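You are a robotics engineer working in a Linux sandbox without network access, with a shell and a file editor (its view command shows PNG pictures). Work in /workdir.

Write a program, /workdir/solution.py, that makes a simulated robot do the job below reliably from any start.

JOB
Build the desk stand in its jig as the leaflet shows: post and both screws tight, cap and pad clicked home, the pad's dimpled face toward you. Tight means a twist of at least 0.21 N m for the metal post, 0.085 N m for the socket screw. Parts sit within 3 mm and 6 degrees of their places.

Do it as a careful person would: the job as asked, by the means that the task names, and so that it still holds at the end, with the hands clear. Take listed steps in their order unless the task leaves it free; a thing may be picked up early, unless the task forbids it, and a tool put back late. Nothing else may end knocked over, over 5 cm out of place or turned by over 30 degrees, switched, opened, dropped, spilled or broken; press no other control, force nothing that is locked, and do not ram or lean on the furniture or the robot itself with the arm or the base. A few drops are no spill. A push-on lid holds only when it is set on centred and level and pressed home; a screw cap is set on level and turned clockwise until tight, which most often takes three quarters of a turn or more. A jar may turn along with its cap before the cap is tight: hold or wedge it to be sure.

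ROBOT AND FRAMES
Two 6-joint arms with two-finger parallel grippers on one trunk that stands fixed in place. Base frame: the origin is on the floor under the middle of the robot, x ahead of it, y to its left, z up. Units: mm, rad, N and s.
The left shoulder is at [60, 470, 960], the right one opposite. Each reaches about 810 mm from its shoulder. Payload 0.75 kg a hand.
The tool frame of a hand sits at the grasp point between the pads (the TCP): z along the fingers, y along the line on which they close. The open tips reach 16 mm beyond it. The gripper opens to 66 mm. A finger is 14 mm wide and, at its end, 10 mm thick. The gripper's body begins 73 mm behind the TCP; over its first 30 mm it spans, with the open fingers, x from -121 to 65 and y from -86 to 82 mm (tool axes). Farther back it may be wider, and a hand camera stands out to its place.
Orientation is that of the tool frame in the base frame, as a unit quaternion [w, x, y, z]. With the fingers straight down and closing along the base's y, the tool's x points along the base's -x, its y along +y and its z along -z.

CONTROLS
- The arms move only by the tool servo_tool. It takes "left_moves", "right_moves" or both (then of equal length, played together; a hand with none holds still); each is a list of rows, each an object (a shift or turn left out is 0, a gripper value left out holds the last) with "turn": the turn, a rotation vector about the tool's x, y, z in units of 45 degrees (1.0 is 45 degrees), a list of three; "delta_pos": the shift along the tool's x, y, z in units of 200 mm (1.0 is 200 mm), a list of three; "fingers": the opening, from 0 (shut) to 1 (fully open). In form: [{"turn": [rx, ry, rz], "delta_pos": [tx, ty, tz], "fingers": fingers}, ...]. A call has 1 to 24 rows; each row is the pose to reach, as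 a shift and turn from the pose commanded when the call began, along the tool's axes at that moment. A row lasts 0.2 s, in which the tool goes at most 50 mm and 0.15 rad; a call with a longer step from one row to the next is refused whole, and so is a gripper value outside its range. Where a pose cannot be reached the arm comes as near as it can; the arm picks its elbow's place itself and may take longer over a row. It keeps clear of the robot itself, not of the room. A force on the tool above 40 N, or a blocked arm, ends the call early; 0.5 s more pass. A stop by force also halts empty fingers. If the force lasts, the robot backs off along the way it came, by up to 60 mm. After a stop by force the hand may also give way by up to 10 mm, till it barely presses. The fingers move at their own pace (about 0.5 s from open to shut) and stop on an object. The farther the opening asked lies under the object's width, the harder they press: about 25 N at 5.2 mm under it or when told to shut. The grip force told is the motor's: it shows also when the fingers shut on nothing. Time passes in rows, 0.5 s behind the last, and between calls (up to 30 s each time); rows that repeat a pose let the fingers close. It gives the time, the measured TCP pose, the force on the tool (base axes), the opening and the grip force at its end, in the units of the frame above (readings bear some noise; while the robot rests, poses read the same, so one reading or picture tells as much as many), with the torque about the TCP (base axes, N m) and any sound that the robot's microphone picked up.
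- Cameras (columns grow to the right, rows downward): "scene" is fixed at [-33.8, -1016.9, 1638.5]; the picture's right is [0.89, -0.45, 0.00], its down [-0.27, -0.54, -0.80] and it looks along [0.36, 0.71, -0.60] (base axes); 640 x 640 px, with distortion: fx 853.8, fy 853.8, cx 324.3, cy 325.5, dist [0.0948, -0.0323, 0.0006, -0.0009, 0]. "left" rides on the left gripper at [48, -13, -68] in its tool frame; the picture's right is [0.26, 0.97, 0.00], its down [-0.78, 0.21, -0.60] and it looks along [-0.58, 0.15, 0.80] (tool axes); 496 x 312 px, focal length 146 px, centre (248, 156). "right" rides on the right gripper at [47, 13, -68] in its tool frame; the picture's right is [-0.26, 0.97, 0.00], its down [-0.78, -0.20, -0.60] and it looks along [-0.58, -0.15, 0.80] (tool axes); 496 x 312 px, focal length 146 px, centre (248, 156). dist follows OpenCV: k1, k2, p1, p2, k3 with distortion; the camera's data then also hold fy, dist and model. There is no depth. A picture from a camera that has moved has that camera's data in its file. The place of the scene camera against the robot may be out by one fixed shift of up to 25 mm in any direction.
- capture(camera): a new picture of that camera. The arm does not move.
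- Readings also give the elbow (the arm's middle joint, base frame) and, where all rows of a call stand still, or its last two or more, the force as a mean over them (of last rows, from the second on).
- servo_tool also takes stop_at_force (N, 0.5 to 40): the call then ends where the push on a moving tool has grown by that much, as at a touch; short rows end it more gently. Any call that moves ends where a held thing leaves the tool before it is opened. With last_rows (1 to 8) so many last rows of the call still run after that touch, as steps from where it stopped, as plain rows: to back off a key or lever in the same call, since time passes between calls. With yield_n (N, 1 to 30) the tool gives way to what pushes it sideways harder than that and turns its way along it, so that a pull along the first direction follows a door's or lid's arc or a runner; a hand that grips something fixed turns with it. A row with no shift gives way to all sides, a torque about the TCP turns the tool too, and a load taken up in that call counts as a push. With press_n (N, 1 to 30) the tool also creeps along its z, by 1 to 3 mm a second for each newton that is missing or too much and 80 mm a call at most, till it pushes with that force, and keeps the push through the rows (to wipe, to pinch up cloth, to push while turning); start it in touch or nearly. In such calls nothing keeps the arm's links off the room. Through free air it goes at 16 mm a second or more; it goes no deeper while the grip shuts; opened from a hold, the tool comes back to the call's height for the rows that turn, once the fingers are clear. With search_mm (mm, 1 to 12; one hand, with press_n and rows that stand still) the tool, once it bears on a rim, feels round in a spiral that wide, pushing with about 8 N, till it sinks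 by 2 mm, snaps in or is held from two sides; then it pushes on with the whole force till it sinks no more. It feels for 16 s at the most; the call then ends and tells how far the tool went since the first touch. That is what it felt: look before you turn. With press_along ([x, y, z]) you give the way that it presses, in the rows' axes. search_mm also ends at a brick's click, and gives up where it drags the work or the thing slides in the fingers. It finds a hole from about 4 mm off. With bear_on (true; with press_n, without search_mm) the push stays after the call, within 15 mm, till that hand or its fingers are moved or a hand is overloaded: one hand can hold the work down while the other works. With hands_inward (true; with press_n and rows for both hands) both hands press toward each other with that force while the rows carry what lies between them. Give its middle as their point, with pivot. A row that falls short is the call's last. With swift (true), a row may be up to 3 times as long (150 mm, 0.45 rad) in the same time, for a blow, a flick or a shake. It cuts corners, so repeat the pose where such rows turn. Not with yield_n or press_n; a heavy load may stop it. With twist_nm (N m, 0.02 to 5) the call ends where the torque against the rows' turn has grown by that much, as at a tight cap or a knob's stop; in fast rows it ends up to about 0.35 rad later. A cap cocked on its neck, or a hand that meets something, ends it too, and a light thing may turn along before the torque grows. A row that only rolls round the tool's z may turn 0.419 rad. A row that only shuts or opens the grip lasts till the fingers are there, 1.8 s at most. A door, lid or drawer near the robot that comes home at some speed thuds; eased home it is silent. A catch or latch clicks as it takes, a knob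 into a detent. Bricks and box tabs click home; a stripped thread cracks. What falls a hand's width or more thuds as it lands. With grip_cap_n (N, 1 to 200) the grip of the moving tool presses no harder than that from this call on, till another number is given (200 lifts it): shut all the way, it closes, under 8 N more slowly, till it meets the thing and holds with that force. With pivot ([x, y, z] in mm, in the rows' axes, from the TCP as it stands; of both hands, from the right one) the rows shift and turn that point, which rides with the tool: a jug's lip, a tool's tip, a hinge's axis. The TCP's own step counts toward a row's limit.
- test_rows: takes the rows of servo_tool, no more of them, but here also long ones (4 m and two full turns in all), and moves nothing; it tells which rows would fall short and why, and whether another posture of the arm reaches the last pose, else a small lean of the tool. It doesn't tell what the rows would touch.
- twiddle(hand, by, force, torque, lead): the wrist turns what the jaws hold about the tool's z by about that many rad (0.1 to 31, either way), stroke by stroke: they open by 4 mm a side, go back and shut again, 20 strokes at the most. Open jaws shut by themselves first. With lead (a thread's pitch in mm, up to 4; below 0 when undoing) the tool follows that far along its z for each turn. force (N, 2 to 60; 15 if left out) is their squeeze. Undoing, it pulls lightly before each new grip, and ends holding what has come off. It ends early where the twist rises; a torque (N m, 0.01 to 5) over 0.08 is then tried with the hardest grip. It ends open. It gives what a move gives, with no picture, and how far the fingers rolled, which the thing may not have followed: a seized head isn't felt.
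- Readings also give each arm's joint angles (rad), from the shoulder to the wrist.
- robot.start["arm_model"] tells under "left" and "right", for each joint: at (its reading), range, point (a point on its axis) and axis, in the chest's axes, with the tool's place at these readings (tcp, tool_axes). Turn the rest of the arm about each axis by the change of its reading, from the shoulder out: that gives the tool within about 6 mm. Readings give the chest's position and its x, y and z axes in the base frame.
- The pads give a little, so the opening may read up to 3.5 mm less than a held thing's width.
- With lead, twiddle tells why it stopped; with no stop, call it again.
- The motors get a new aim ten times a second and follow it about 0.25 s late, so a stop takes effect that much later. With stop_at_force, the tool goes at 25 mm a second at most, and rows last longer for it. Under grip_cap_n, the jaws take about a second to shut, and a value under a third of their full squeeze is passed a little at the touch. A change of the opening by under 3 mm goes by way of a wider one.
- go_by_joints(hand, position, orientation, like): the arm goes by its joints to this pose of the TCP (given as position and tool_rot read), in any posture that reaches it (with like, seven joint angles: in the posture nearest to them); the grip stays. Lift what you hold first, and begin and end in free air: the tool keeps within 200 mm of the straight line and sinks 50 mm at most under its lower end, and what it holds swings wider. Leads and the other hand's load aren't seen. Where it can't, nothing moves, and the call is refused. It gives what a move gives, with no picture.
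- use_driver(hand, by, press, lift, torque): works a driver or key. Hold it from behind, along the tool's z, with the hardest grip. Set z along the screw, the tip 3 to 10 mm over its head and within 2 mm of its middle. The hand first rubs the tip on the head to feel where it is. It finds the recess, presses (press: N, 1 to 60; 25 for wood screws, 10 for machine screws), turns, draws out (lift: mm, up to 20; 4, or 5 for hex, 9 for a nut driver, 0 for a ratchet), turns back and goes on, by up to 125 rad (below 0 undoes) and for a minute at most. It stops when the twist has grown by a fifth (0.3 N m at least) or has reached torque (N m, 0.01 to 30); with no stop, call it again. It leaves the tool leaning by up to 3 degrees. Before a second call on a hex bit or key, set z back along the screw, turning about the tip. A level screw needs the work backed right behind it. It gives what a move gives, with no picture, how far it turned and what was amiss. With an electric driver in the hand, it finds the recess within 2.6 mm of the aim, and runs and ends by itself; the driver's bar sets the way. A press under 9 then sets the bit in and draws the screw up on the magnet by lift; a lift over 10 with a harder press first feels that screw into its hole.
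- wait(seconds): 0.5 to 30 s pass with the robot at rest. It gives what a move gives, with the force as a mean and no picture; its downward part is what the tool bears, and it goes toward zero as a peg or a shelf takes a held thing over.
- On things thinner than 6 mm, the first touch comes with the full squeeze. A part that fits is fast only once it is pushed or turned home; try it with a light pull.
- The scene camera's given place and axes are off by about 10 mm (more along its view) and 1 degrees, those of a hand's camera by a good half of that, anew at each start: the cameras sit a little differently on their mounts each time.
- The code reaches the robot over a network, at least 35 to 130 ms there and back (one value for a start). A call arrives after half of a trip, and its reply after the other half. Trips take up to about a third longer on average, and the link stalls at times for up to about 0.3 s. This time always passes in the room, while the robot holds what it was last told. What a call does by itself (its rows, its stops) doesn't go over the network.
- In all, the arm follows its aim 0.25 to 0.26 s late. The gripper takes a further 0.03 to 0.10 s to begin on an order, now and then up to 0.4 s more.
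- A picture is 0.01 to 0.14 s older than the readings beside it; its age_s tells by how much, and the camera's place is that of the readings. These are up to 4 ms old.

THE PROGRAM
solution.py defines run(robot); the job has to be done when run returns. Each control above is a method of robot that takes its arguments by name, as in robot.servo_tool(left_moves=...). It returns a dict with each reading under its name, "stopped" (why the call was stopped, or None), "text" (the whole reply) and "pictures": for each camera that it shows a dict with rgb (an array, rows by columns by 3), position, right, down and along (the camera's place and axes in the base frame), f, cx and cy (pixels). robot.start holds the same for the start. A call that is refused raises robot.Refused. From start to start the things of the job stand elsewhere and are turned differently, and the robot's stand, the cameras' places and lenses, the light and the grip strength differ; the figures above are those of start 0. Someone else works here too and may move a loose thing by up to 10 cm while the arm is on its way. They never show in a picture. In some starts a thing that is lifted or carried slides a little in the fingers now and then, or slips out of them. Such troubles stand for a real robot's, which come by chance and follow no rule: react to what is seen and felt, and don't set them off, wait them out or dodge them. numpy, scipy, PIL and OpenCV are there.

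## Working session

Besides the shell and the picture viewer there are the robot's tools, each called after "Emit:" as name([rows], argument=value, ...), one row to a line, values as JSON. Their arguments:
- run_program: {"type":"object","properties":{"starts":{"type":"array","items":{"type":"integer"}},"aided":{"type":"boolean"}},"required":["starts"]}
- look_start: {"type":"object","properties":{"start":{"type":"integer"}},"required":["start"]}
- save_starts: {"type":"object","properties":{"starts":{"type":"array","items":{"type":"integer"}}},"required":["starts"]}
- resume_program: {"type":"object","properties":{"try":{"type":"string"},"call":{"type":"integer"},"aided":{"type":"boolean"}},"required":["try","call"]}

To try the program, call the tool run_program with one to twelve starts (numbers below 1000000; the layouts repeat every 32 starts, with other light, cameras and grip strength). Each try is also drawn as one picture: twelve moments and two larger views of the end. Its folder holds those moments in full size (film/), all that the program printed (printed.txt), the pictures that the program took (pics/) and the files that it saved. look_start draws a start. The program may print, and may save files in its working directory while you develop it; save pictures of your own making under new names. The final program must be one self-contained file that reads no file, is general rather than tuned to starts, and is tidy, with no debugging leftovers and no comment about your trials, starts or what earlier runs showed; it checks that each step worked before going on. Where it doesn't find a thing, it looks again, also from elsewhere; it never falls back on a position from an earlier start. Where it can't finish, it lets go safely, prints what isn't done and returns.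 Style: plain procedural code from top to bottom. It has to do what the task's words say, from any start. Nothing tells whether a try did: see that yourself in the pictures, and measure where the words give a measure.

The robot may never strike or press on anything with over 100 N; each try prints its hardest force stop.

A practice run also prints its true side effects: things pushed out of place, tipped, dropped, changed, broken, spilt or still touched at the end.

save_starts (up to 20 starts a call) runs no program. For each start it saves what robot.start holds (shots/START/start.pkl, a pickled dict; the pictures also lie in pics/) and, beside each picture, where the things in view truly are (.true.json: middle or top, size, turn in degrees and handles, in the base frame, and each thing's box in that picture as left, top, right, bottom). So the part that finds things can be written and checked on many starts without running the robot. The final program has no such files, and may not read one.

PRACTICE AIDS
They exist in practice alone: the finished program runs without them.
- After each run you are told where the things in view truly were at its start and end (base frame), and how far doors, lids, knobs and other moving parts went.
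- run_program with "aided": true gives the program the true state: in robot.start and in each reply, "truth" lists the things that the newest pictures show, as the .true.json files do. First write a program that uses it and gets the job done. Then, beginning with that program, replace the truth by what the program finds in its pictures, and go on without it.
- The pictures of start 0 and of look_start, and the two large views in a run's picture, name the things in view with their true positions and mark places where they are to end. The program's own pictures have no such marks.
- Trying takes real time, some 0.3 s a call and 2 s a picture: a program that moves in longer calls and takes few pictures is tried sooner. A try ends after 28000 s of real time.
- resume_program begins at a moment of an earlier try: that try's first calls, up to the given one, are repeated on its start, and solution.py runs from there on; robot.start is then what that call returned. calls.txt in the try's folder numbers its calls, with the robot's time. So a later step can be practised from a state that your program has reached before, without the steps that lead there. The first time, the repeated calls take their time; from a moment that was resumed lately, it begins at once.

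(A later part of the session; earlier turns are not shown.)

```bash
cd /workdir; cat src/p4_motion.py
```

```text
# ---------------------------------------------------------------- moving

REACH, SHOULDER_STOP = 594., 1.22
LEAN, ROLL = np.eye(6)[[1, 5]]
RUN_UP = np.array([.55, -.6, -.8, 0, 0, 1.2]) * DEG
STIFFNESS = .8
OVER_LOOSE, LOW_CARRY = TABLE + 130, TABLE + 40
PINCH = np.array([3., 0., 10.])
FINGER_POINTS = np.vstack([np.linspace(a, b, 6) for a, b in (
    ((9, 0, 16.5), (22, 7, -55)), ((-2, 0, 16.5), (-23, 6, -46)), ((9, 9, 16.5), (19, 24, -28)), ((-2, 9, 16.5), (-19, 24, -28)),
    ((20, 30, -36), (22, 45, -60)), ((-20, 30, -36), (-22, 45, -60)), ((3, 12, 2), (0, 45, -60)))])
BODY_POINTS = np.array([(x, y, z) for xs, ys, zs in (
    ((-19, 0, 19), np.linspace(-86, 86, 10), (-73, -103)), ((35, 50, 65), (-24, 0, 24), (-62, -80, -98)),
    (np.linspace(-121, -38, 6), (-26, 0, 26), (-82, -130)), ((-36, 36), (-25, 25), range(-235, -110, 20)))
    for x in xs for y in ys for z in zs], float)
ARM_MARGINS = np.r_[np.zeros(2 * len(FINGER_POINTS)), np.full(len(BODY_POINTS), 6), np.full(8, 42)]


def order(control, **arguments):
    """Calls the robot. A part that slips out, or an arm that is stopped, ends the step at hand."""
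    reply = getattr(state['robot'], control)(**arguments)
    state['sounds'] += reply.get('heard') or ''
    if reply['stopped']:
        state['command'] = dict.fromkeys(HANDS)
    if control != 'go_by_joints' or reply['stopped']:
        take_reply(reply)
        for hand in HANDS:
            name = held_by(hand)
            if name and (gap_of(hand) < things[name]['width'] - 5.5 or 'left the tool' in (reply['stopped'] or '')):
                lose(name, True)
                raise RuntimeError('the ' + name + ' slipped out')
    if reply['stopped']:
        raise RuntimeError('an arm was stopped')
    return reply


def lose(name, dropped):
    state['lost'][name], state['dropped'] = pose_of(name), name if dropped else None
    del things[name]


def tool_pose(point, heading, tilt=0.):
    """The tool pinching at a point, its camera looking along a heading, its fingers tilted that way."""
    return frame(rot_z(heading) @ rot_y(-tilt) @ DOWN, point) @ frame(p=-PINCH)


def raised(T, height):
    return frame(T[:3, :3], T[:3, 3] + height * UP)


def within_reach(hand, T, reach=REACH):
    """The pose, drawn toward the shoulder at its own height as far as the arm needs."""
    T = T.copy()
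    for _ in range(200):
        if stretch(hand, T) <= reach and joints_for(hand, T)[1] < SHOULDER_STOP:
            break
        inward = (SHOULDER[hand] - T[:3, 3] + WRIST * T[:3, 2])[:2]
        T[:2, 3] += 2 * inward / np.linalg.norm(inward)
    return T


def readings_for(hand, T):
    """The joint readings at which the tool truly is at T."""
    q = joints_for(hand, T)
    return q - error_basis(hand, q) @ state['errors'][hand][:-6]


def leg(hand, start, end, pace):
    """Poses along a straight line, turning as the joints would, a row apart."""
    q0, q1 = joints_for(hand, start), joints_for(hand, end)
    count = int(1 + max(np.linalg.norm(end[:3, 3] - start[:3, 3]) / pace, abs(q1 - q0).max() / .13))
    return [frame(chain(hand, q0 + s * (q1 - q0))[0][:3, :3], start[:3, 3] + s * (end[:3, 3] - start[:3, 3]))
            for s in np.arange(1, count + 1) / count]


def friction(q):
    """A joint rests at its command plus a lag, give or take a band. Gives both; the shoulder's grow with its load."""
    links = chain('left', q)[3]
    shoulder = .58 * np.hypot(*(links[0] + links[1])[:2])
    return np.array([0, .25 + shoulder, .55, 0, 0, 0]) * DEG, np.array([.15, shoulder, .3, .15, .25, .28]) * DEG


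def at_ease(hand):
    """The command that leaves every joint where it is, in the middle of its band."""
    return state['joints'][hand] - friction(state['joints'][hand])[0]


def swing(hand, *aims):
    """Commands the joints to aims that are close by, and lets them come to rest."""
    for aim in aims:
        T = within_reach(hand, chain(hand, aim)[0], REACH + 6)
        order('go_by_joints', hand=hand, position=T[:3, 3].tolist(), like=list(state['reply'][hand + '_joint angles']),
              orientation=np.roll(Rotation.from_matrix(T[:3, :3]).as_quat(), 1).tolist())
        state['command'][hand] = T
    order('wait', seconds=.5)


def steer(hand, aims, gap=None):
    """Commands the joints through a list of aims."""
    if state['command'][hand] is None:
        swing(hand, at_ease(hand))
    poses = [state['command'][hand]]
    for q in aims:
        T = within_reach(hand, chain(hand, q)[0], REACH + 5)
        start, step = poses[-1], to_twist(invert(poses[-1]) @ T)
        turn = .41 if abs(step[:5]).max() < 1e-7 else .147
        count = int(1 + max(np.linalg.norm(step[:3]) / 49, np.linalg.norm(step[3:]) / turn))
        poses += [start @ from_twist(step * (k + 1) / count) for k in range(count)]
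    state['command'][hand] = None
    while len(poses) > 1:
        shifts = [to_twist(invert(poses[0]) @ T) for T in poses[1:25]]
        count = next((k + 1 for k, d in enumerate(shifts) if np.linalg.norm(d[3:]) > 2.7), len(shifts))
        rows = [{'delta_pos': (d[:3] / 200).tolist(), 'turn': (d[3:] / (45 * DEG)).tolist()} for d in shifts[:count]]
        if gap is not None:
            rows[0]['fingers'] = gap / OPENING
        if 'out of reach' in order('servo_tool', **{hand + '_moves': rows})['text']:
            return swing(hand, at_ease(hand))
        del poses[:count]
    state['command'][hand] = poses[0]


def move(hand, *goals, pace=40., gap=None):
    """Takes the tool through true poses along straight lines, easing into the last."""
    poses = [pose_of(hand)]
    for goal in goals:
        poses += leg(hand, poses[-1], goal, pace)
    path = [readings_for(hand, T) for T in poses]
    path[-1:] = [path[-1] + share * (path[-2] - path[-1]) for share in (.35, .1, 0, 0, 0)]
    aims, edge = [], np.zeros(6)
    for before, q in zip(path, path[1:]):
        lag, band = friction(q)
        edge = np.clip(edge + 8 * (q - before), -band, band)
        aims.append(q - lag + edge)
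    steer(hand, aims, gap)
    if np.linalg.norm((pose_of(hand) - within_reach(hand, goals[-1], REACH + 5))[:3, 3]) > 18:
        swing(hand, at_ease(hand))
        raise RuntimeError('the ' + hand + ' arm fell short')


def joint_effects(hand, point):
    """How a point that rides on the hand shifts and turns with each joint."""
    _, axes, points, _ = chain(hand, state['joints'][hand])
    return np.c_[np.cross(axes, point - points), axes].T


def miss_of(hand, goal, spot):
    return apply(goal, spot) - apply(pose_of(hand), spot)


def is_at(hand, goal, spot, side, height):
    miss = miss_of(hand, goal, spot)
    return np.hypot(*miss[:2]) < side and abs(miss[2]) < height and np.trace(goal[:3, :3].T @ pose_of(hand)[:3, :3]) > 2.9993


def settle(hand, goal, spot, side, height, tries, play=0):
    """Brings a spot on the tool to where the goal has it.

    Single joints stick and jump, but the same short run-up of all joints ends alike each time.
    So the run-up is repeated, its aim trimmed by the last miss. It also leaves the same play in the joints.
    """
    J = joint_effects(hand, apply(pose_of(hand), spot))
    away = RUN_UP.copy()
    away[3:5] = np.clip(-np.linalg.lstsq(J[:2, 3:5], J[:2] @ RUN_UP, rcond=.01)[0], -3 * DEG, 3 * DEG)
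    for attempt in range(tries):
        if is_at(hand, goal, spot, side, height):
            break
        q = readings_for(hand, at(*state['trim'][hand]) @ goal)
        lag, band = friction(q)
        edge = np.sign(away) * band
        swing(hand, q - lag + away + edge, q - lag - edge)
        state['errors'][hand][6:12] = play
        miss = miss_of(hand, goal, spot)
        state['trim'][hand] = np.clip(state['trim'][hand] + miss * (.85 if abs(miss).max() > 1 else .55), -5, 5)


def sink(hand, depth):
    """Lowers the shoulder's command by some mm; where the hand is held up, each mm presses with about 0.8 N. Gives the way gone."""
    tip = apply(pose_of(hand), PINCH)
    shoulder = joints_for(hand, state['command'][hand])[1] - depth / joint_effects(hand, tip)[2, 1]
    swing(hand, at_ease(hand) * (1 - LEAN) + shoulder * LEAN)
    return tip[2] - apply(pose_of(hand), PINCH)[2]


def glide(hand, goal):
    """Goes on to a pose a little farther down, where a part that is held fits closely."""
    q = readings_for(hand, at(*state['trim'][hand]) @ goal)
    lag, band = friction(q)
    edge = np.clip(4 * (q - state['joints'][hand]) / DEG, -1, 1)
    swing(hand, q - lag + band * edge, q - lag + band * np.maximum(edge, 2 * LEAN - 1))


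def relax(hand):
    steer(hand, [at_ease(hand)])


def set_gap(hand, gap, force=200):
    order('servo_tool', grip_cap_n=force, **{hand + '_moves': [{'fingers': gap / OPENING}] * 2})


def held_by(hand):
    return next((name for name, thing in things.items() if thing['on'] == hand), None)


def arm_points(hand, T, gap):
    """Points on the fingers, the gripper and the forearm."""
    elbow, wrist = chain(hand, joints_for(hand, T))[2][2:4]
    fingers = [finger_points(FINGER_POINTS, side, gap) for side in (-1, 1)]
    return np.vstack([apply(T, np.vstack(fingers + [BODY_POINTS])), np.linspace(wrist, elbow, 8)])


def room_round(points, but=()):
    """How far points stay from the known things and from the robot's platform."""
    room = clearance(PLATFORM, points)
    if 'leaflet' in state:
        local = apply(invert(state['leaflet']), points)
        near = local[..., 1] > -40
        room[near] = np.minimum(clearance(WALL, local[near]), clearance(LEAFLET, local[near] @ UPRIGHT))
    for name in things:
        if name not in but:
            local, (middle, radius) = apply(invert(pose_of(name)), points), BALL[kind_of(name)]
            near = np.linalg.norm(local - middle, axis=-1) < radius + 60
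            room[near] = np.minimum(room[near], clearance(OBSTACLES[kind_of(name)], local[near]))
    return room


def arm_room(hand, poses, gap, but=()):
    """For each pose, the room that is left between the arm and the things or the table."""
    points = np.array([arm_points(hand, T, gap) for T in poses])
    room = np.minimum(room_round(points, but), points[..., 2] - TABLE + 4)
    return (room - ARM_MARGINS).min(1)


def joints_allow(hand, T):
    q = joints_for(hand, T)
    return stretch(hand, T) <= REACH and (q > JOINT_LOW).all() and (q < JOINT_HIGH).all()


def travel(hand, goal, gap=None):
    """Goes up, across as low as is clear of everything, and down to the goal. A load is carried low and slowly."""
    start, load = pose_of(hand), held_by(hand)
    hanging = np.array([[0., 0., 17.]])
    if load:
        hanging = np.vstack([hanging, apply(things[load]['pose'], OUTLINE[kind_of(load)])])
    lowest = [apply(T, hanging)[:, 2].min() for T in (start, goal)]
    far = np.linalg.norm(goal[:2, 3] - start[:2, 3]) > 40 or np.trace(goal[:3, :3].T @ start[:3, :3]) < 2.9
    for level in np.arange(min(lowest) if not far else LOW_CARRY if load else OVER_LOOSE, 1100, 15):
        over = [within_reach(hand, raised(T, max(0, level - low)), max(584, stretch(hand, T))) for T, low in zip((start, goal), lowest)]
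        path, margin = over[:1] + leg(hand, *over, 20), far * (6 if level >= OVER_LOOSE else 14)
        if (arm_room(hand, path, max(gap or 0, gap_of(hand)), [load]).min() > margin
                and room_round(np.array([apply(T, hanging) for T in path]), [load]).min() > margin + 7):
            break
    move(hand, *over, goal, pace=25 if load else 40, gap=gap)


def park(hand):
    place = tool_pose((270, -SIDE[hand] * 470, 1040), 0)
    if np.linalg.norm(pose_of(hand)[:3, 3] - place[:3, 3]) > 60:
        travel(hand, place)
```

```bash
cd /workdir; cat src/p5_finding.py
```

```text
# ---------------------------------------------------------------- finding

CELL, SURE = 2., .36
GROUNDS, PERCHES = TABLE + np.array([0, 6, 8]), TABLE + np.array([4, 12, 18])
BENCH = (230, 810, -590, 430)
# Where the hands look from: x, y, heading and tilt in degrees.
STATIONS = {
    'right': [(340, -430, 0, 0), (340, -240, -20, 0), (340, -120, 30, 0), (340, 0, 0, 0), (440, -10, 35, 15), (440, -130, -10, 15),
              (520, -130, 20, 30), (440, -280, 20, 15), (540, -280, -15, 30), (640, -350, -25, 18), (650, -480, 25, 18),
              (550, -450, 0, 30), (440, -450, -20, 15)],
    'left': [(340, 340, 0, 0), (340, 190, 20, 0), (340, 60, -30, 0), (340, -30, 0, 0), (440, 0, -35, 15), (520, 50, -20, 30),
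             (440, 130, 10, 15), (540, 180, 15, 30), (550, 330, 0, 30), (440, 320, -10, 15)]}
ACROSS = np.arange(-130, -49, 2.) * DEG
# How the tones (mat, dark, unlike all round it, and a constant) speak for a thing: on its top and round its foot.
TONES = dict.fromkeys(('foot', 'dome', 'sleeve', 'collar', 'cap', 'holder', 'pad'), ((0, 1, 0, 0), (0, -1, 0, 0)))
TONES.update(dict.fromkeys(FIXTURES, ((-1, -1, 0, 1), (1, 0, 0, -1))))
TONES.update(dict.fromkeys(('post', 'weight', 'nylon', 'cup'), ((-1, -1, 0, 1), (0, -1, 0, 0))))
TONES.update(arm=((-1, 0, 0, 1), (1, 0, 0, -1)), screw=((0, 0, 3, 0), (0, -1, -1, 0)))


def recall(view):
    """Sets the arm's readings back to those of an earlier view and gives the camera's pose."""
    set_joints(view['hand'], view['joints'])
    return locate_camera(view['hand'])[0]


def tones_of(view):
    """For each pixel: how much it is mat, dark, and a small spot unlike its surroundings."""
    colour = cv2.GaussianBlur(view['rgb'].astype(np.float32), (0, 0), .6)
    green = (colour[..., 1] - colour[..., 0]) / (colour[..., 1] + 15)
    mat = view['free'] & (green > .25) & (colour[..., 1] > 70)
    mat_green, mat_light = (np.median(green[mat]), np.median(colour[mat, 1])) if mat.sum() > 300 else (.5, 160)
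    dark = np.clip((.8 - colour[..., 1] / mat_light) / .25, 0, 1)
    usual = cv2.medianBlur(view['rgb'], 21)
    mat = np.clip(2 * green / mat_green - .6, 0, 1) * (1 - dark)
    odd = (np.clip(4 * abs(colour - usual).max(2) / (usual[..., 1] + mat_light / 4), 0, 1) * (1 - mat)).astype(np.float32)
    ends = [np.round(10 * np.array([np.cos(a), np.sin(a)])).astype(int) for a in np.arange(0, 180, 11.25) * DEG]
    strokes = [cv2.line(np.zeros((21, 21), np.uint8), (10 - end).tolist(), (10 + end).tolist(), 1) for end in ends]
    spot = odd - np.max([cv2.morphologyEx(odd, cv2.MORPH_OPEN, stroke) for stroke in strokes], axis=0)
    return np.dstack([mat, dark, spot * (usual[..., 1] > .6 * mat_light), view['free']]).astype(np.float32)


def unexplained(view):
    """What a view shows beyond the known things: tones, with the plates passing for mat, and the rays through both ends of each edge."""
    camera, tones, shown = recall(view), tones_of(view), np.ones(view['free'].shape, np.uint8)

    def paint(image, name, solid, value):
        ahead = apply(invert(camera) @ pose_of(name), outline_of([solid]))
        if (ahead[:, 2] > 15).any():
            cv2.fillConvexPoly(image, cv2.convexHull(project(view, ahead[ahead[:, 2] > 15]).round().astype(np.int32)), value)
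        return image

    for name in FIXTURES if 'rack' in things else ():
        tones[..., 0] = paint(tones[..., 0].copy(), name, SHAPES[name][0], 1)
    for name in things:
        for solid in SHAPES[kind_of(name)][name in FIXTURES:]:
            paint(shown, name, solid, 0)
    shown = cv2.erode(shown, np.ones((3, 3)))
    tones[..., 3] *= shown
    rows, columns = np.nonzero(view['edges'].any(2) * shown)
    double = view['edges'][rows, columns] @ [1, 1j]
    pixels = np.array([np.c_[columns - k * np.sin(np.angle(double) / 2), rows + k * np.cos(np.angle(double) / 2)] for k in (0, 1)])
    rays = np.dstack([(pixels - view['centre']) / view['f'], np.ones(pixels.shape[:2])]) @ camera[:3, :3].T
    return dict(view, camera=camera, tones=(255 * tones.clip(0, 1)).astype(np.uint8), strengths=abs(double),
                slopes=rays[..., :2] @ [1, 1j] / np.maximum(-rays[..., 2], .05))


def plan_views(views, box, blur):
    views = [unexplained(view) for view in views]
    return functools.cache(lambda height: plan_view(views, height, box, blur))


def plan_view(views, height, box, blur):
    """The views' edges, as doubled angles, and their tones, laid on a level plane and averaged."""
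    xs, ys = np.arange(box[0], box[1], CELL), np.arange(box[2], box[3], CELL)
    grid = np.dstack([*np.meshgrid(xs, ys, indexing='ij'), np.full((len(xs), len(ys)), height)]).astype(np.float32)
    edges, tones, cover = 0, 0, 1e-3
    for view in views:
        camera = view['camera']
        drop = np.float32(camera[2, 3] - height)
        start, end = camera[:2, 3] @ [1, 1j] + drop * view['slopes']
        i, j = ((start.real - box[0]) / CELL).round().astype(int), ((start.imag - box[2]) / CELL).round().astype(int)
        on = (i >= 0) & (i < len(xs)) & (j >= 0) & (j < len(ys))
        marks = (view['strengths'] * (end - start) ** 2 / (abs(end - start) * CELL + 1e-9))[on]
        laid = np.dstack([np.bincount((i * len(ys) + j)[on], part, grid.size // 3).reshape(grid.shape[:2])
                          for part in (marks.real, marks.imag)]).astype(np.float32)
        ahead = apply(invert(camera).astype(np.float32), grid)
        shown = cv2.remap(view['tones'], *project(view, ahead).astype(np.float32).transpose(2, 0, 1), cv2.INTER_LINEAR) / np.float32(255)
        weight = shown[..., 3:] * np.clip(drop / np.linalg.norm(ahead, axis=2, keepdims=True), 0, 1) ** 4
        edges, tones, cover = edges + weight * widened(laid, blur / CELL), tones + weight * shown[..., :3], cover + weight
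    return np.dstack([edges / (cover + .1), tones / (cover + [0, 0, .15])]).astype(np.float16)


@functools.cache
def template(kind, lying):
    """What a kind of thing shows in plan views: level edges with their weights, points on its top, points round its foot."""
    solids, radius, lie = SHAPES[kind], BALL[kind][1], LYING[kind] if lying else np.eye(4)
    points, ways = edge_points(solids, apply(invert(lie), FREE * UP), max(2., radius / 9))
    eyes = apply(invert(lie), np.array([(150 * np.cos(a), 150 * np.sin(a), 300) for a in np.arange(6) * 60 * DEG]))
    weights = np.mean([~hidden(solids, points, eye, -.15) for eye in eyes], axis=0) ** 2
    points, ways = apply(lie, points), ways @ lie[:3, :3].T
    keep = (weights > .1) & (abs(ways[:, 2]) < .5)
    span, heights = np.linspace(-radius - 7, radius + 7, 41), np.arange(.5, top_of(kind, lie))
    floor = np.c_[np.repeat(span, 41), np.tile(span, 41), np.zeros(41 * 41)] + middle_of(kind, lie) * [1, 1, 0]
    away = np.array([clearance(solids, apply(invert(lie), floor + height * UP)) for height in heights])
    tops = (floor + np.outer(((away < 0) * heights[:, None]).max(0) + .5, UP))[away.min(0) < -min(1, heights[-1] / 4)]
    around = floor[(away.min(0) > 3) & (away.min(0) < 5 + radius / 12)]
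    return (points[keep], ways[keep] @ [1, 1j, 0], weights[keep] / weights[keep].sum(),
            tops[::len(tops) // 25 + 1], around[::len(around) // 25 + 1])


def sightings(kind, plans, box, yaws, base=TABLE, count=4, lying=False):
    """The free places in a box where a kind of thing fits the plan views best: (merit, pose)."""
    points, ways, weights, tops, around = template(kind, lying)
    border, shape = int(2 * BALL[kind][1] / CELL) + 8, plans(TABLE).shape[:2]

    @functools.cache
    def padded(height, layer):
        plan = plans(height).astype(np.float32)
        image = plan[..., layer] if layer < 2 else plan[..., 2:] @ np.float32(TONES[kind][layer - 2][:3]) + TONES[kind][layer - 2][3]
        return np.pad(image, border)

    def add(merit, points, yaw, layer, shares):
        cells = (points @ rot_z(yaw).T / CELL).round().astype(int) + border
        for (i, j, _), height, share in zip(cells, np.round((base + points[:, 2]) / 3) * 3, np.broadcast_to(shares, len(points))):
            cv2.scaleAdd(padded(height, layer)[i:i + shape[0], j:j + shape[1]], share, merit, merit)

    best, best_yaw = np.full(shape, -1, np.float32), np.zeros(shape)
    for yaw in yaws:
        merit = np.zeros(shape, np.float32)
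        double = weights * (ways * np.exp(1j * yaw)) ** 2
        add(merit, points, yaw, 0, double.real)
        add(merit, points, yaw, 1, double.imag)
        add(merit, tops, yaw, 2, .3 / len(tops))
        add(merit, around, yaw, 3, .3 / len(around))
        best_yaw[merit > best] = yaw
        best = np.maximum(best, merit)
    best[cv2.blur(mat_in(plans), (border, border)) < .15] = -1
    found = []
    for _ in range(80):
        i, j = np.unravel_index(best.argmax(), shape)
        pose = at(box[0] + i * CELL, box[2] + j * CELL, base, best_yaw[i, j]) @ (LYING[kind] if lying else np.eye(4))
        if (ground(middle_of(kind, pose)) == base or base in PERCHES) and has_room(kind, pose):
            found.append((best[i, j], pose))
        cv2.circle(best, (int(j), int(i)), 7, -1, -1)
        if len(found) == count:
            break
    return found


def mat_in(plans):
    return plans(TABLE)[..., 2].astype(np.float32)


def ground(point):
    """The height of the table or of the plate that lies at a point."""
    for name in FIXTURES:
        plate = SHAPES[name][0]
        if name in things and clearance([plate], apply(invert(pose_of(name)), point) * [1, 1, 0]) < 1.5:
            return TABLE + plate[4]
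    return TABLE


def grounded(name, pose):
    """The pose in which a part rests on the ground at its place."""
    pose = levelled(name, pose)
    return raised(pose, ground(middle_of(name, pose)) - apply(pose, OUTLINE[kind_of(name)])[:, 2].min())


def has_room(name, pose):
    """Whether a thing at a pose stays clear of all other known things; a part may lie over a plate."""
    points = np.vstack([apply(pose, OUTLINE[kind_of(name)]), middle_of(name, pose)])
    points[:, 2] = np.maximum(points[:, 2], TABLE + (2.5 if name in FIXTURES else 9.5))
    return room_round(points, [name]).min() > -2


def refine(views, names, least=.3):
    for view in views:
        recall(view)
        for name in names:
            track(view, name, least)


def find_jig(views):
    box, found = (230, 620, -400, 220), []
    for view in views:
        if view['middling']:
            found += [(*best, recall(view)) for best in sightings('jig', plan_views([view], box, 5), box, ACROSS[::2], count=1)]
    _, pose, camera = max(found, key=lambda best: best[0])
    put('jig', None, pose, spread(20, .1, .1, 5))
    refine(sorted(views, key=lambda view: np.linalg.norm(recall(view)[:2, 3] - camera[:2, 3])), ['jig'], .35)


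def find_fixtures(plans):
    find_leaflet(mat_in(plans))
    for name in FIXTURES[1:]:
        put(name, None, sightings(name, plans, BENCH, ACROSS, count=1)[0][1], spread(4, .1, .1, 2))


def find_leaflet(mat):
    cells, found = np.dstack(np.mgrid[-125:126, -125:126, :1][..., 0]) * CELL, []
    for yaw in np.arange(-105, -74) * DEG:
        local = cells @ rot_z(yaw)
        away = clearance([block(0, 50, -1, 1, 420, 100)], local)
        inside, rim = away < 0, (away > 0) & (away < 12) & (local[..., 1] < 30)
        merit = cv2.filter2D(mat, -1, rim / rim.sum() - inside / inside.sum())
        i, j = np.unravel_index(merit.argmax(), merit.shape)
        found.append((merit[i, j], at(BENCH[0] + i * CELL, BENCH[2] + j * CELL, TABLE, yaw)))
    state['leaflet'] = max(found, key=lambda best: best[0])[1]


def backing(name, pose, views, doubt=(2.5, 5)):
    """How well the nearest views bear out a part at a pose, give or take a doubt."""
    supports = []
    for view in sorted(views, key=lambda view: np.linalg.norm(recall(view)[:3, 3] - pose[:3, 3])):
        found = match(view, recall(view), name, pose, shift_doubt(name, pose, *doubt))
        supports += [found['support']] if found else []
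        if len(supports) == 4:
            break
    return sum(supports) / max(len(supports), min(len(views), 2))


def likely_poses(name, views, plans, box, fallen=False):
    """The places where the views show a loose part, from the best on: (merit, pose). A fallen one may be perched on something."""
    kind = kind_of(name)
    things.pop(name, None)
    counts = (12, 12, 10) if kind == 'screw' else (5,) if not fallen else (4, 2, 2) if kind in SMALL else (4, 2, 2, 2, 2, 2)
    found = [(merit + 1.5 * backing(name, pose, views, (2.5, 5, 4 if base in PERCHES else .1)), pose)
             for lying in {False, fallen and kind in LYING} for base, count in zip([*GROUNDS, *PERCHES], counts)
             for merit, pose in sightings(kind, plans, box, [0] if kind in ROUND and not lying else ANY_WAY, base, count, lying)]
    ranked = []
    for merit, pose in sorted(found, key=lambda best: -best[0]):
        if all(apart(name, pose, name, other) > 12 for _, other in ranked):
            ranked.append((merit, pose))
    return ranked


def apart(name, pose, other, other_pose):
    return np.linalg.norm((middle_of(name, pose) - middle_of(other, other_pose))[:2])


def share_out(names, views, plans):
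    """Gives parts that look alike the places that fit them best in all."""
    def worth(choice):
        pairs = itertools.combinations([(name, pose) for name, (_, pose) in zip(names, choice)], 2)
        return sum(merit for merit, _ in choice) - sum(apart(*a, *b) < 38 for a, b in pairs) * FREE

    choices = itertools.product(*[likely_poses(name, views, plans, BENCH) for name in names])
    for name, (_, pose) in zip(names, max(choices, key=worth, default=())):
        put_loose(name, pose)


def tour(hand, stations, heights):
    """Takes a view from each station, at the first of some heights that is free."""
    park(OTHER[hand])
    views = []
    for x, y, heading, tilt in stations:
        poses = [within_reach(hand, tool_pose((x, y, height), heading * DEG, tilt * DEG), 584) for height in heights]
        for T in [T for T in poses if can_be_at(hand, T)][:1]:
            travel(hand, T, gap=OPENING)
            views.append(dict(snapshot(hand), middling=x < 400 and abs(y) < 130))
            track_all(views[-1], None)
    return views


def can_be_at(hand, T):
    return joints_allow(hand, T) and arm_room(hand, [T], OPENING)[0] > 8


def peek(point, aside):
    """Takes a hand to a close look at a point, from aside by an angle. Gives that view in a list, or no view."""
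    choices = []
    for hand, turn, tilt, back in itertools.product(HANDS, np.arange(-120, 121, 30) * DEG, np.arange(0, 49, 12) * DEG, (25, 50, 80, 120)):
        out = point - SHOULDER[hand]
        cost = back / 25 + (tilt / .5) ** 2 + ((turn - aside) / .5) ** 2 + np.linalg.norm(out) / 100
        choices.append((cost, hand, tool_pose(point, np.arctan2(out[1], out[0]) + turn, tilt) @ at(z=-back)))
    for cost, hand, T in sorted(choices, key=lambda choice: choice[0]):
        if can_be_at(hand, T) and room_round(np.linspace(apply(T, MOUNT[hand][:3, 3]), point, 20)[:-4]).min() > 0:
            park(OTHER[hand])
            travel(hand, T, gap=OPENING)
            view = snapshot(hand)
            track_all(view, None)
            return [view]
    return []


def lies_like(name, pose):
    """A pose, and for a part that can fall over the ways it may stand or lie at that place."""
    if kind_of(name) not in LYING:
        return [pose]
    middle = middle_of(name, pose)
    place = at(*middle[:2], ground(middle))
    return [pose, place] + [place @ at(yaw=yaw) @ LYING[kind_of(name)] for yaw in ANY_WAY[::4]]


def seen_close(name, guesses, height=.1):
    """Looks closely from two sides at a place where a part may be in one of some poses. Keeps the pose that the views bear out."""
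    point = np.r_[middle_of(name, guesses[0])[:2], max(top_of(name, pose) for pose in guesses)]
    views, small = peek(point, -.6) + peek(point, .6), kind_of(name) in SMALL
    if views:
        pose = max(guesses, key=lambda pose: backing(name, pose, views, (4, 10, height)))
        put_loose(name, pose, height if height > 1 else 3 if small else 5)
        refine(views, [name])
        pose, flat = pose_of(name), grounded(name, pose_of(name))
        if height < 1 and (pose - flat)[2, 3] < (12 if small else 3.5) and (small or lean_of(name, pose) < ASKEW):
            put_loose(name, flat)
            refine(views, [name])
        if backing(name, pose_of(name), views, (1, 2, height)) < SURE or height < 1 and not has_room(name, pose_of(name)):
            del things[name]
    take_reply(state['reply'])
    return name in things


def survey():
    """Looks over the bench with both hands and finds everything on it. The screws are so small that they need a close look."""
    things.clear()
    places = find_things([view for hand in HANDS for view in tour(hand, STATIONS[hand], [975])])[:10]
    take_reply(state['reply'])
    empty = []
    for name in SCREWS:
        while places and not seen_close(name, lies_like(name, places[0])):
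            empty.append(places.pop(0))
        del places[:1]
    state['lost'].update(zip([name for name in SCREWS if name not in things], empty))


def find_things(views):
    """Places the fixtures and the larger parts. Gives the likely places of the screws."""
    find_jig(views)
    find_fixtures(plan_views(views, BENCH, 2.5))
    refine(views, FIXTURES, .35)
    put('pad', 'rack', at(z=9), spread(1.5, .3, 1, 1.5))
    for k, number in enumerate('12'):
        put('weight' + number, 'tray', at(-47.5 + 95 * k, 0, 16), spread(.6, .2, .1, 0))
        put('nylon' + number, 'board', at(BOARD_POSTS[k], 0, 16), spread(.4, .2, .1, 0))
        put('cup' + number, 'board', at(BOARD_POSTS[k + 2], 0, 16), spread(.5, .2, .1, 0))
    plans = plan_views(views, BENCH, 2)
    for names in (('dome', 'foot'), ('sleeve', 'post', 'collar', 'cap'), ('arm', 'holder')):
        share_out(names, views, plans)
    refine(views, list(things))
    plans = plan_views(views, BENCH, 1.6)
    state['mat'] = mat_in(plans)
    for name in NAMES[len(FIXTURES):]:
        if name in things and things[name]['on'] is None:
            cells = (apply(pose_of(name), OUTLINE[kind_of(name)])[:, :2] - BENCH[::2]) / CELL
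            cv2.fillConvexPoly(state['mat'], cv2.convexHull(cells[:, ::-1].round().astype(np.int32)), 1)
    return [pose for _, pose in likely_poses(SCREWS[0], views, plans, BENCH)]
```

```bash
cd /workdir; sed -n 1,380p src/p6_handling.py
```

```text
# ---------------------------------------------------------------- choosing a grip

ALL_ROUND, LENGTHWISE, CROSSWISE = range(24), (0, 12), (6, 18)
# Where a part may be pinched: along it, the fingertips' height on it, its width there, the headings, the cost.
GRIPS = {
    'foot': [(0, 16, 15.6, ALL_ROUND, 0)],
    'weight': [(0, .3, 56, ALL_ROUND, 0)],
    'dome': [(0, 25, 39, ALL_ROUND, 0)],
    'post': [(0, 63, 32, ALL_ROUND, 0), (0, 91, 21.2, ALL_ROUND, 1)],
    'sleeve': [(0, 59, 40, ALL_ROUND, 0)],
    'collar': [(0, 3, 42, ALL_ROUND, 0), (50, 19, 10.2, ALL_ROUND, 30)],
    'cap': [(0, 2, 39.2, ALL_ROUND, 0)],
    'nylon': [(0, -6, 24, ALL_ROUND, 0), (0, -2.5, 24, ALL_ROUND, 1), (0, .3, 24, ALL_ROUND, 3)],
    'arm': [(35, 2, 17.5, LENGTHWISE, 0), (89, 19, 10.2, ALL_ROUND, 30)],
    'cup': [(0, .6, 22, ALL_ROUND, 0)],
    'screw': [(0, 12, 9.6, ALL_ROUND, 0)],
    'holder': [(34, 17, 17.5, LENGTHWISE, 0), (0, 2, 24, ALL_ROUND, 2), (34, 17, 24, CROSSWISE, 3), (34, 20, 26, ALL_ROUND, 30)],
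    'pad': [(0, 90, 8, LENGTHWISE, 0), (0, 70, 8, LENGTHWISE, 1)],
}
LYING_GRIPS = {'post': [(-3, 9, 32, LENGTHWISE, 0)], 'sleeve': [(0, 13, 40, LENGTHWISE, 0)],
               'screw': [(6, .8, 9.6, LENGTHWISE, 0), (.2, .8, 18.5, CROSSWISE, 6)]}
SQUEEZE = {'nylon': 6}
# A block that is pinched askew may turn in the fingers as far as its narrow side.
NARROWEST = {'holder': 17.5}
# Where each part ends: on what, where on it, how far above that its way is free, and where it begins to fit closely.
SEATS = {
    'foot': ('jig', at(z=8), 5, 5),
    'weight1': ('foot', at(z=4), 48, 31),
    'weight2': ('foot', at(z=10), 42, 25),
    'dome': ('foot', at(z=4), 48, 18.5),
    'post': ('foot', at(z=42), 10, 10),
    'sleeve': ('post', at(), 111, 81),
    'collar': ('post', at(z=81.7), 30, 30),
    'cap': ('post', at(z=102), 9, 9),
    'nylon1': ('collar', at(50, 0, 12), 19, 19),
    'arm': ('collar', at(50, 0, 14), 17, 17),
    'cup1': ('arm', at(z=13.3), 4.4, 4.4),
    'nylon2': ('arm', at(89, 0, 13.3), 19, 19),
    'screw1': ('cup1', at(z=.2), 6, 5.7),
    'holder': ('arm', at(89, 0, 15.3), 17, 17),
    'cup2': ('holder', at(z=13.3), 4.4, 4.4),
    'screw2': ('cup2', at(z=.2), 6, 5.7),
    'pad': ('holder', at(34, 0, 11.5), 20.5, 20.5),
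}
HEADINGS = np.arange(0, 360, 15) * DEG
TILTS = np.array([0, 6, 12, 18, 24, 30, 36, 42, 48, 55, 62, -12, -24, -36]) * DEG
RELAY_COST = 5
# How much wider than a part the fingers open: as a rule, and where room is short.
SPARES = (18, 8)


def seat_of(name):
    """Where a part is to end, turned as the jig is."""
    base, place = SEATS[name][:2]
    T, jig = pose_of(base) @ place, pose_of('jig')
    if name in FORKS:
        way = apply(jig, FORKS[name]) - T[:3, 3]
        return at(*T[:3, 3], np.arctan2(way[1], way[0]))
    return T @ at(yaw=yaw_of(jig) - yaw_of(T))


def lift_for(name):
    return 45 if name == 'pad' else 25


@functools.cache
def grips_of(kind, lying):
    """The tool's poses on a part, its widths and the costs, in rows that differ only by a turn about the part's axis."""
    grips, widths, costs = [], [], []
    for along, tips, width, headings, cost in (LYING_GRIPS if lying else GRIPS)[kind]:
        fingers = np.vstack([finger_points(FINGER_POINTS, side, width + 4) for side in (-1, 1)])
        for tilt, ahead in itertools.product(TILTS, HEADINGS[list(headings)] if lying else [0]):
            point = np.array([along, 0, tips + 6.8 * np.cos(tilt) + 4.3 * abs(np.sin(tilt))])
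            grips.append([at(yaw=turn) @ invert(LYING[kind]) @ tool_pose(point, ahead, tilt) if lying else tool_pose(point, turn, tilt)
                          for turn in HEADINGS])
            widths.append(width)
            costs.append([cost + (tilt / .5) ** 2 if (lying or k in headings) and clearance(SHAPES[kind], apply(grip, fingers)).min() > 0
                          else FREE for k, grip in enumerate(grips[-1])])
    return np.array(grips), widths, np.array(costs)


def grips_on(name):
    return grips_of(kind_of(name), kind_of(name) in LYING and is_lying(pose_of(name)))


def resting(name):
    """How a part lies: level, unless it is clearly askew."""
    pose = pose_of(name)
    return pose if lean_of(name, pose) > ASKEW and kind_of(name) not in SMALL and name not in state['built'] else levelled(name, pose)


def grip_room(name, hand, poses, gap, lift):
    return np.minimum(*(arm_room(hand, [raised(T, up) for T in poses], min(OPENING, gap), [name]) for up in (0, lift)))


def efforts(name, pose, lift=25, spares=SPARES):
    """For each hand and grip, what it costs to hold a part at a pose and to lift it from there; FREE where it can't."""
    grips, widths, own = grips_on(name)
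    costs = np.full((len(HANDS), *own.shape), FREE)
    for h, hand in enumerate(HANDS):
        for row, poses in enumerate(pose @ grips):
            able = [k for k, T in enumerate(poses)
                    if own[row, k] < FREE and abs(T[2, 1]) < .3 and joints_allow(hand, T) and joints_allow(hand, raised(T, lift))]
            for narrow, spare in enumerate(spares):
                room = grip_room(name, hand, poses[able], widths[row] + spare, lift) if able else []
                for k, free in zip(able, room):
                    q, far = joints_for(hand, poses[k]), max(0, stretch(hand, poses[k]) - 545)
                    if free > -5 * narrow:
                        costs[h, row, k] = ((q[5] / 2.2) ** 2 + (q[3] / .8) ** 2 + (far / 25) ** 2 + 8 * abs(poses[k, 2, 1])
                                            + (6 / (free + 1) if free > 0 else 6 - 8 * free) + 6 * narrow)
                able = [k for k, free in zip(able, room) if -10 < free <= 0]
    return costs


def best_way(name, taking, giving=0., precise=True):
    """The cheapest hand and grip for a carry. A round part may arrive at any turn; a precise carry wants a view from above."""
    grips, widths, own = grips_on(name)
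    giving = giving + np.zeros_like(taking)
    if precise:
        eyes = (grips @ MOUNT['right'])[..., :3, 3]
        giving += own + (np.arctan2(np.hypot(eyes[..., 0], eyes[..., 1]), eyes[..., 2]) / .7) ** 2
    taking = taking + (0 if precise else np.minimum(own, 2 + own / 8))
    total = taking + (giving.min(2, keepdims=True) if kind_of(name) in ROUND else giving)
    h, row, k = np.unravel_index(total.argmin(), total.shape)
    turn = HEADINGS[giving[h, row].argmin()] - HEADINGS[k] if kind_of(name) in ROUND else 0
    return {'cost': total[h, row, k], 'hand': HANDS[h], 'grip': grips[row, k], 'width': widths[row], 'turn': turn, 'spot': None}


def cheapest(name, ways):
    way = min(ways, key=lambda way: way['cost'])
    if way['cost'] >= FREE / 2:
        raise RuntimeError('no grip reaches the ' + name)
    return way


def free_spots(name):
    """Places on the mat, clear of everything, that lie well for one hand or for both."""
    kind = kind_of(name)
    points = np.array([(x, y, TABLE + 9) for x in range(260, 540, 15) for y in range(-450, 400, 15)], float)
    radius = 22 + np.hypot(*(apply(resting(name), OUTLINE[kind]) - middle_of(name, resting(name)))[:, :2].T).max()
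    cells = ((points[:, :2] - BENCH[::2]) / CELL).astype(int)
    mat = cv2.blur(state['mat'], (int(radius),) * 2)[tuple(cells.T)]
    points = points[(mat > .8) & (room_round(points, [name]) > radius - 7) & (room_round(points - 8 * UP, [name]) > 8)]
    far = np.array([np.maximum(np.hypot(*(points - SHOULDER[hand])[:, :2].T), 400) for hand in HANDS])
    spots = []
    for order_of_merit in (far[0], far[1], far.max(0), far.max(0), far.max(0)):
        apart = [p for p in points[np.argsort(order_of_merit)] if all(np.linalg.norm(p - other) > 70 for other in spots)]
        spots += apart[:1]
    return [at(x, y, TABLE) for x, y, _ in spots]


def relay(name, taking, spot, onward):
    """The way to a spot on the mat, with the cost of going on from there."""
    there = efforts(name, spot, lift_for(name))
    way = best_way(name, taking, there, False)
    return dict(way, spot=spot, cost=way['cost'] / 2 + RELAY_COST + onward(there))


def plan_raising(name):
    """The way to stand a fallen part up, or else to lay it so that this can be done."""
    taking, spots = efforts(name, resting(name)), free_spots(name)
    standing = [efforts(name, spot) for spot in spots]
    ways = [dict(best_way(name, taking, there, False), spot=spot) for spot, there in zip(spots, standing)]
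    if all(way['cost'] > 3 * RELAY_COST for way in ways):
        ways += [relay(name, taking, spot @ at(yaw=yaw) @ LYING[kind_of(name)],
                       lambda there: best_way(name, there, np.min(standing, axis=0), False)['cost'])
                 for spot in spots[:3] for yaw in HEADINGS[::2]]
    return cheapest(name, ways or [{'cost': FREE}])


def plan_carry(name, direct=False, aside=False):
    """The way to take a part to its seat, or else to a spot from which that goes better."""
    kind = kind_of(name)
    if kind in LYING and is_lying(pose_of(name)):
        return plan_raising(name)
    taking, lowest = efforts(name, resting(name), lift_for(name)), SEATS[name][3] - 8 if kind == 'nylon' else 2
    giving = 0 if aside else efforts(name, raised(seat_of(name), lowest), SEATS[name][2] + 10 - lowest, [7])
    ways = [best_way(name, taking, FREE if aside else giving)]
    if ways[0]['cost'] > (FREE / 2 if direct else RELAY_COST + (9 if kind == 'nylon' else 5)) and name != 'pad':
        ways += [relay(name, taking, spot @ at(yaw=yaw) @ at(*-BALL[kind][0][:2]), lambda there: best_way(name, there, giving)['cost'])
                 for spot in free_spots(name) for yaw in ([0] if kind in ROUND else HEADINGS[::3])]
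    return cheapest(name, ways)


# ---------------------------------------------------------------- handling

HOVER, DRAG = 3., 40.
LIGHT, FIRM = 2.8, 3.6
# Where a part is tried on its seat, round by round: strides along the line of sight, where the doubt is greatest, and across it.
PECKS = (((0, 0), (0, 0), (1, 0), (-1, 0)),
         ((0, 0), (.5, .8), (-.5, -.8), (-.5, .8), (.5, -.8)),
         ((0, 0), (2, 0), (-2, 0), (1.5, .8), (-1.5, -.8), (1.5, -.8), (-1.5, .8), (0, 1.6), (0, -1.6)))
STRIDES = {'screw': 1, 'pad': 1.7}
CREEP, SLIDE = np.array([.5, .1, .5, .5 * DEG, 3 * DEG, .5 * DEG]), np.array([2.5, .1, 2.5, 1.5 * DEG, 7 * DEG, 4 * DEG])


def grip_pose(name, way, height=0.):
    return within_reach(way['hand'], raised(resting(name) @ way['grip'], height))


def approach(name, way):
    """Brings the open hand over a part. Gives whether the part is there."""
    hand, loose, was = way['hand'], things[name]['on'] is None, pose_of(name)
    clear = top_of(name, was) - apply(grip_pose(name, way), PINCH)[2] + 7
    spare = max(np.linspace(*SPARES, 5), key=lambda spare: min(
        spare / 2, np.round(grip_room(name, hand, [grip_pose(name, way)], way['width'] + spare, 25)[0])))
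    park(OTHER[hand])
    travel(hand, grip_pose(name, way, clear + 30), gap=min(OPENING, way['width'] + spare))
    for side, turn in ((2.5, 2), (6, 10)):
        if loose:
            loosen_on_ground(name, side, turn)
        before = middle_of(name, pose_of(name))
        support = look(hand, name)
        if support > SURE or not loose:
            break
    if side > 5 and np.linalg.norm(middle_of(name, pose_of(name)) - before) > 8:
        return False
    if support > .15:
        move(hand, grip_pose(name, way, clear + 6), pace=20)
        support = look(hand, name)
    return support > (SURE if loose else .25)


def grasp(name, way):
    """Takes the fingers down round a part and shuts them."""
    hand, slack = way['hand'], .65 if kind_of(name) in SMALL else 1.1
    height = pose_of(hand)[2, 3] - grip_pose(name, way)[2, 3]
    move(hand, grip_pose(name, way, height - 4), grip_pose(name, way, 3), pace=12)
    look(hand, name)
    settle(hand, grip_pose(name, way), PINCH, 1.2 * slack, slack, 5)
    for _ in range(3):
        set_gap(hand, 0, SQUEEZE.get(kind_of(name), 200))
        if gap_of(hand) < way['width'] + .5:
            break
    if not NARROWEST.get(name, way['width']) - 5 < gap_of(hand) < way['width'] + 4:
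        open_and_rise(hand, way['width'])
        if name not in state['built']:
            lose(name, False)
        raise RuntimeError('the fingers missed the ' + name)


def pick(name, way):
    """Grasps a part and lifts it. The fingers centre it between them and set it upright in that direction."""
    hand, grip = way['hand'], way['grip']
    grasp(name, way)
    state['origin'] = dict(way, turn=0, spot=resting(name))
    hand_over(name, hand)
    things[name]['width'] = NARROWEST.get(name, way['width'])
    pinch = at(*apply(grip, PINCH), np.arctan2(-grip[0, 1], grip[1, 1]))
    loosen(name, np.array([.7, 2, .4, 2 * DEG, 1.5 * DEG, 2 * DEG]), pinch)
    pin(name, pinch, hand, invert(grip) @ pinch, np.array([FREE, .2, FREE, .7 * DEG, FREE, FREE]))
    loosen(name, spread(0, 0, 7 * (kind_of(name) == 'nylon'), 14 * (name in NARROWEST) * abs(np.sin(2 * yaw_of(pinch)))), pinch)
    move(hand, within_reach(hand, raised(pose_of(hand), lift_for(name))), pace=10)
    look_at_load(hand)


def look_at_load(hand, jolt=1.):
    """Looks how the held part lies in the fingers. It creeps a little with each jolt, and with a full one it may have slid.

    Gives whether it shows about as well as at first.
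    """
    name, view = held_by(hand), snapshot(hand)
    pinch = invert(things[name]['pose']) @ frame(p=PINCH)
    loosen(name, jolt * CREEP, pinch)
    loosen(name, spread(0, 0, 0, jolt * {'foot': 4, 'collar': 2}.get(name, 0)), frame(p=pinch[:3, 3]))
    if jolt == 1:
        cov, unmoved = state['cov'].copy(), support_of(view, name, FREE)
        loosen(name, SLIDE, pinch)
        if support_of(view, name, FREE) < unmoved + .05:
            state['cov'] = cov
    support = track_all(view, name)
    return support > max(.25, .6 * things[name].setdefault('support', support))


def watch_load(hand, jolt=1.):
    if not look_at_load(hand, jolt) and held_by(hand) in ('collar', *FORKS):
        raise RuntimeError('the ' + held_by(hand) + ' has swung round in the fingers')


def bear_down(hand, push, way, held_up=0.):
    """Sinks by a way at most, until the hand is held up by a push. Gives the mm of command by which it is held up."""
    floor = apply(pose_of(hand), PINCH)[2] - way
    while held_up < push / STIFFNESS and way > 0:
        step = min(way + 1.5, 2 + push / STIFFNESS - held_up, 6)
        held_up += step - sink(hand, step)
        way = apply(pose_of(hand), PINCH)[2] - floor
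    return held_up


def open_and_rise(hand, width):
    set_gap(hand, min(OPENING, width + 14))
    move(hand, within_reach(hand, raised(pose_of(hand), 35)), pace=12)


def set_down(name, way, detour=0):
    """Puts the held part on its spot. The pad has to find the slots of its rack."""
    hand, spot, clear = way['hand'], way['spot'], lift_for(name) - 22

    def over(height):
        return within_reach(hand, raised(spot, height) @ at(yaw=way['turn']) @ invert(things[name]['pose']))

    travel(hand, over(lift_for(name) + detour))
    look_at_load(hand)
    for aside in (0, 1.5, -1.5, 3, -3) if name == 'pad' else (0,):
        move(hand, over(clear + 5), pace=10)
        settle(hand, over(clear) @ at(y=aside), PINCH, 1 if name == 'pad' else 3, 1.5, 3)
        bear_down(hand, LIGHT, 12)
        if pose_of(name)[2, 3] < spot[2, 3] + clear - 7:
            glide(hand, over(1) @ at(y=aside))
            break
    flat = levelled(name, pose_of(name))
    put_loose(name, raised(flat, spot[2, 3] - flat[2, 3]))
    open_and_rise(hand, way['width'])
    look(hand, name)


def make_room(name):
    """Draws the rack a little nearer by its pad, if a part stands hemmed in behind it."""
    rack = pose_of('rack')
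    x, y, _ = apply(invert(rack), pose_of(name)[:3, 3])
    plate = apply(rack @ at(y=-DRAG), outline_of(SHAPES['rack'][:1]))
    if (not state['dragged'] and abs(x) < 150 and y > 25 and room_round(plate, ['rack', 'pad']).min() > 2
            and efforts(name, resting(name)).min() > 7):
        way = cheapest('pad', [best_way('pad', efforts('pad', resting('pad')))])
        hand, state['dragged'] = way['hand'], True
        approach('pad', way)
        grasp('pad', way)
        start, pull = pose_of(hand), at(*-DRAG * rack[:3, 1])
        move(hand, raised(start, 4), raised(pull @ start, 4), raised(pull @ start, 1), pace=5)
        things['rack']['pose'] = at(*(pose_of(hand) - start)[:2, 3]) @ things['rack']['pose']
        loosen_on_ground('rack', 3, 3)
        loosen('pad', spread(1.5, .3, 1, 1))
        open_and_rise(hand, way['width'])
        look(hand, 'pad')


def over_seat(name, height):
    """The tool's pose that has the held part at a height over its seat; a round part keeps the turn that it has."""
    return seat_of(name) @ at(z=height, yaw=state['turn']) @ invert(things[name]['pose'])


def above_seat(name):
    seat = seat_of(name)
    return rot_z(yaw_of(seat)) @ apply(invert(seat), pose_of(name)[:3, 3])


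def bring(name, way):
    hand, (_, _, free, close) = way['hand'], SEATS[name]
    state.update(turn=way['turn'], play=0)
    travel(hand, within_reach(hand, over_seat(name, free + 25)))
    if name != 'pad':
        may_have_shifted()
    watch_load(hand)
    move(hand, over_seat(name, free + 9), pace=10)
    watch_load(hand, .3)
    if free > close + 10:
        move(hand, over_seat(name, free + 4), over_seat(name, close + 7), pace=8)
        watch_load(hand, .3)


def may_have_shifted():
    """The stand has play in its nest, the collar turns on the post, and the arm and the holder swing in their forks."""
    for name, deviations in (('foot', spread(.3, 0, .05, .3)), ('collar', spread(.1, .1, .4, 1.2))):
        if name in state['built']:
            loosen(name, deviations)
    for name in FORKS:
        if name in state['built']:
            base, place = SEATS[name][:2]
            loosen(name, spread(.3, .15, .3, .8), invert(things[name]['pose']) @ at(*FORKS[name]))
            pin(name, at(z=7), base, place @ at(z=7, yaw=yaw_of(invert(pose_of(base)) @ pose_of(name))), spread(.6, FREE, FREE, FREE))


def line_up(name, hand, shift):
    """Holds the part just over its seat, where the shoulder alone will swing it in."""
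    spot, (_, _, free, close) = things[name]['pose'][:3, 3], SEATS[name]
    height = HOVER + (free - close if free < close + 10 else 0)

    def goal():
        down = joint_effects(hand, apply(pose_of(hand), spot))[:3, 1]
        hover = np.clip(above_seat(name)[2] - close, height - 1, height + 1)
```

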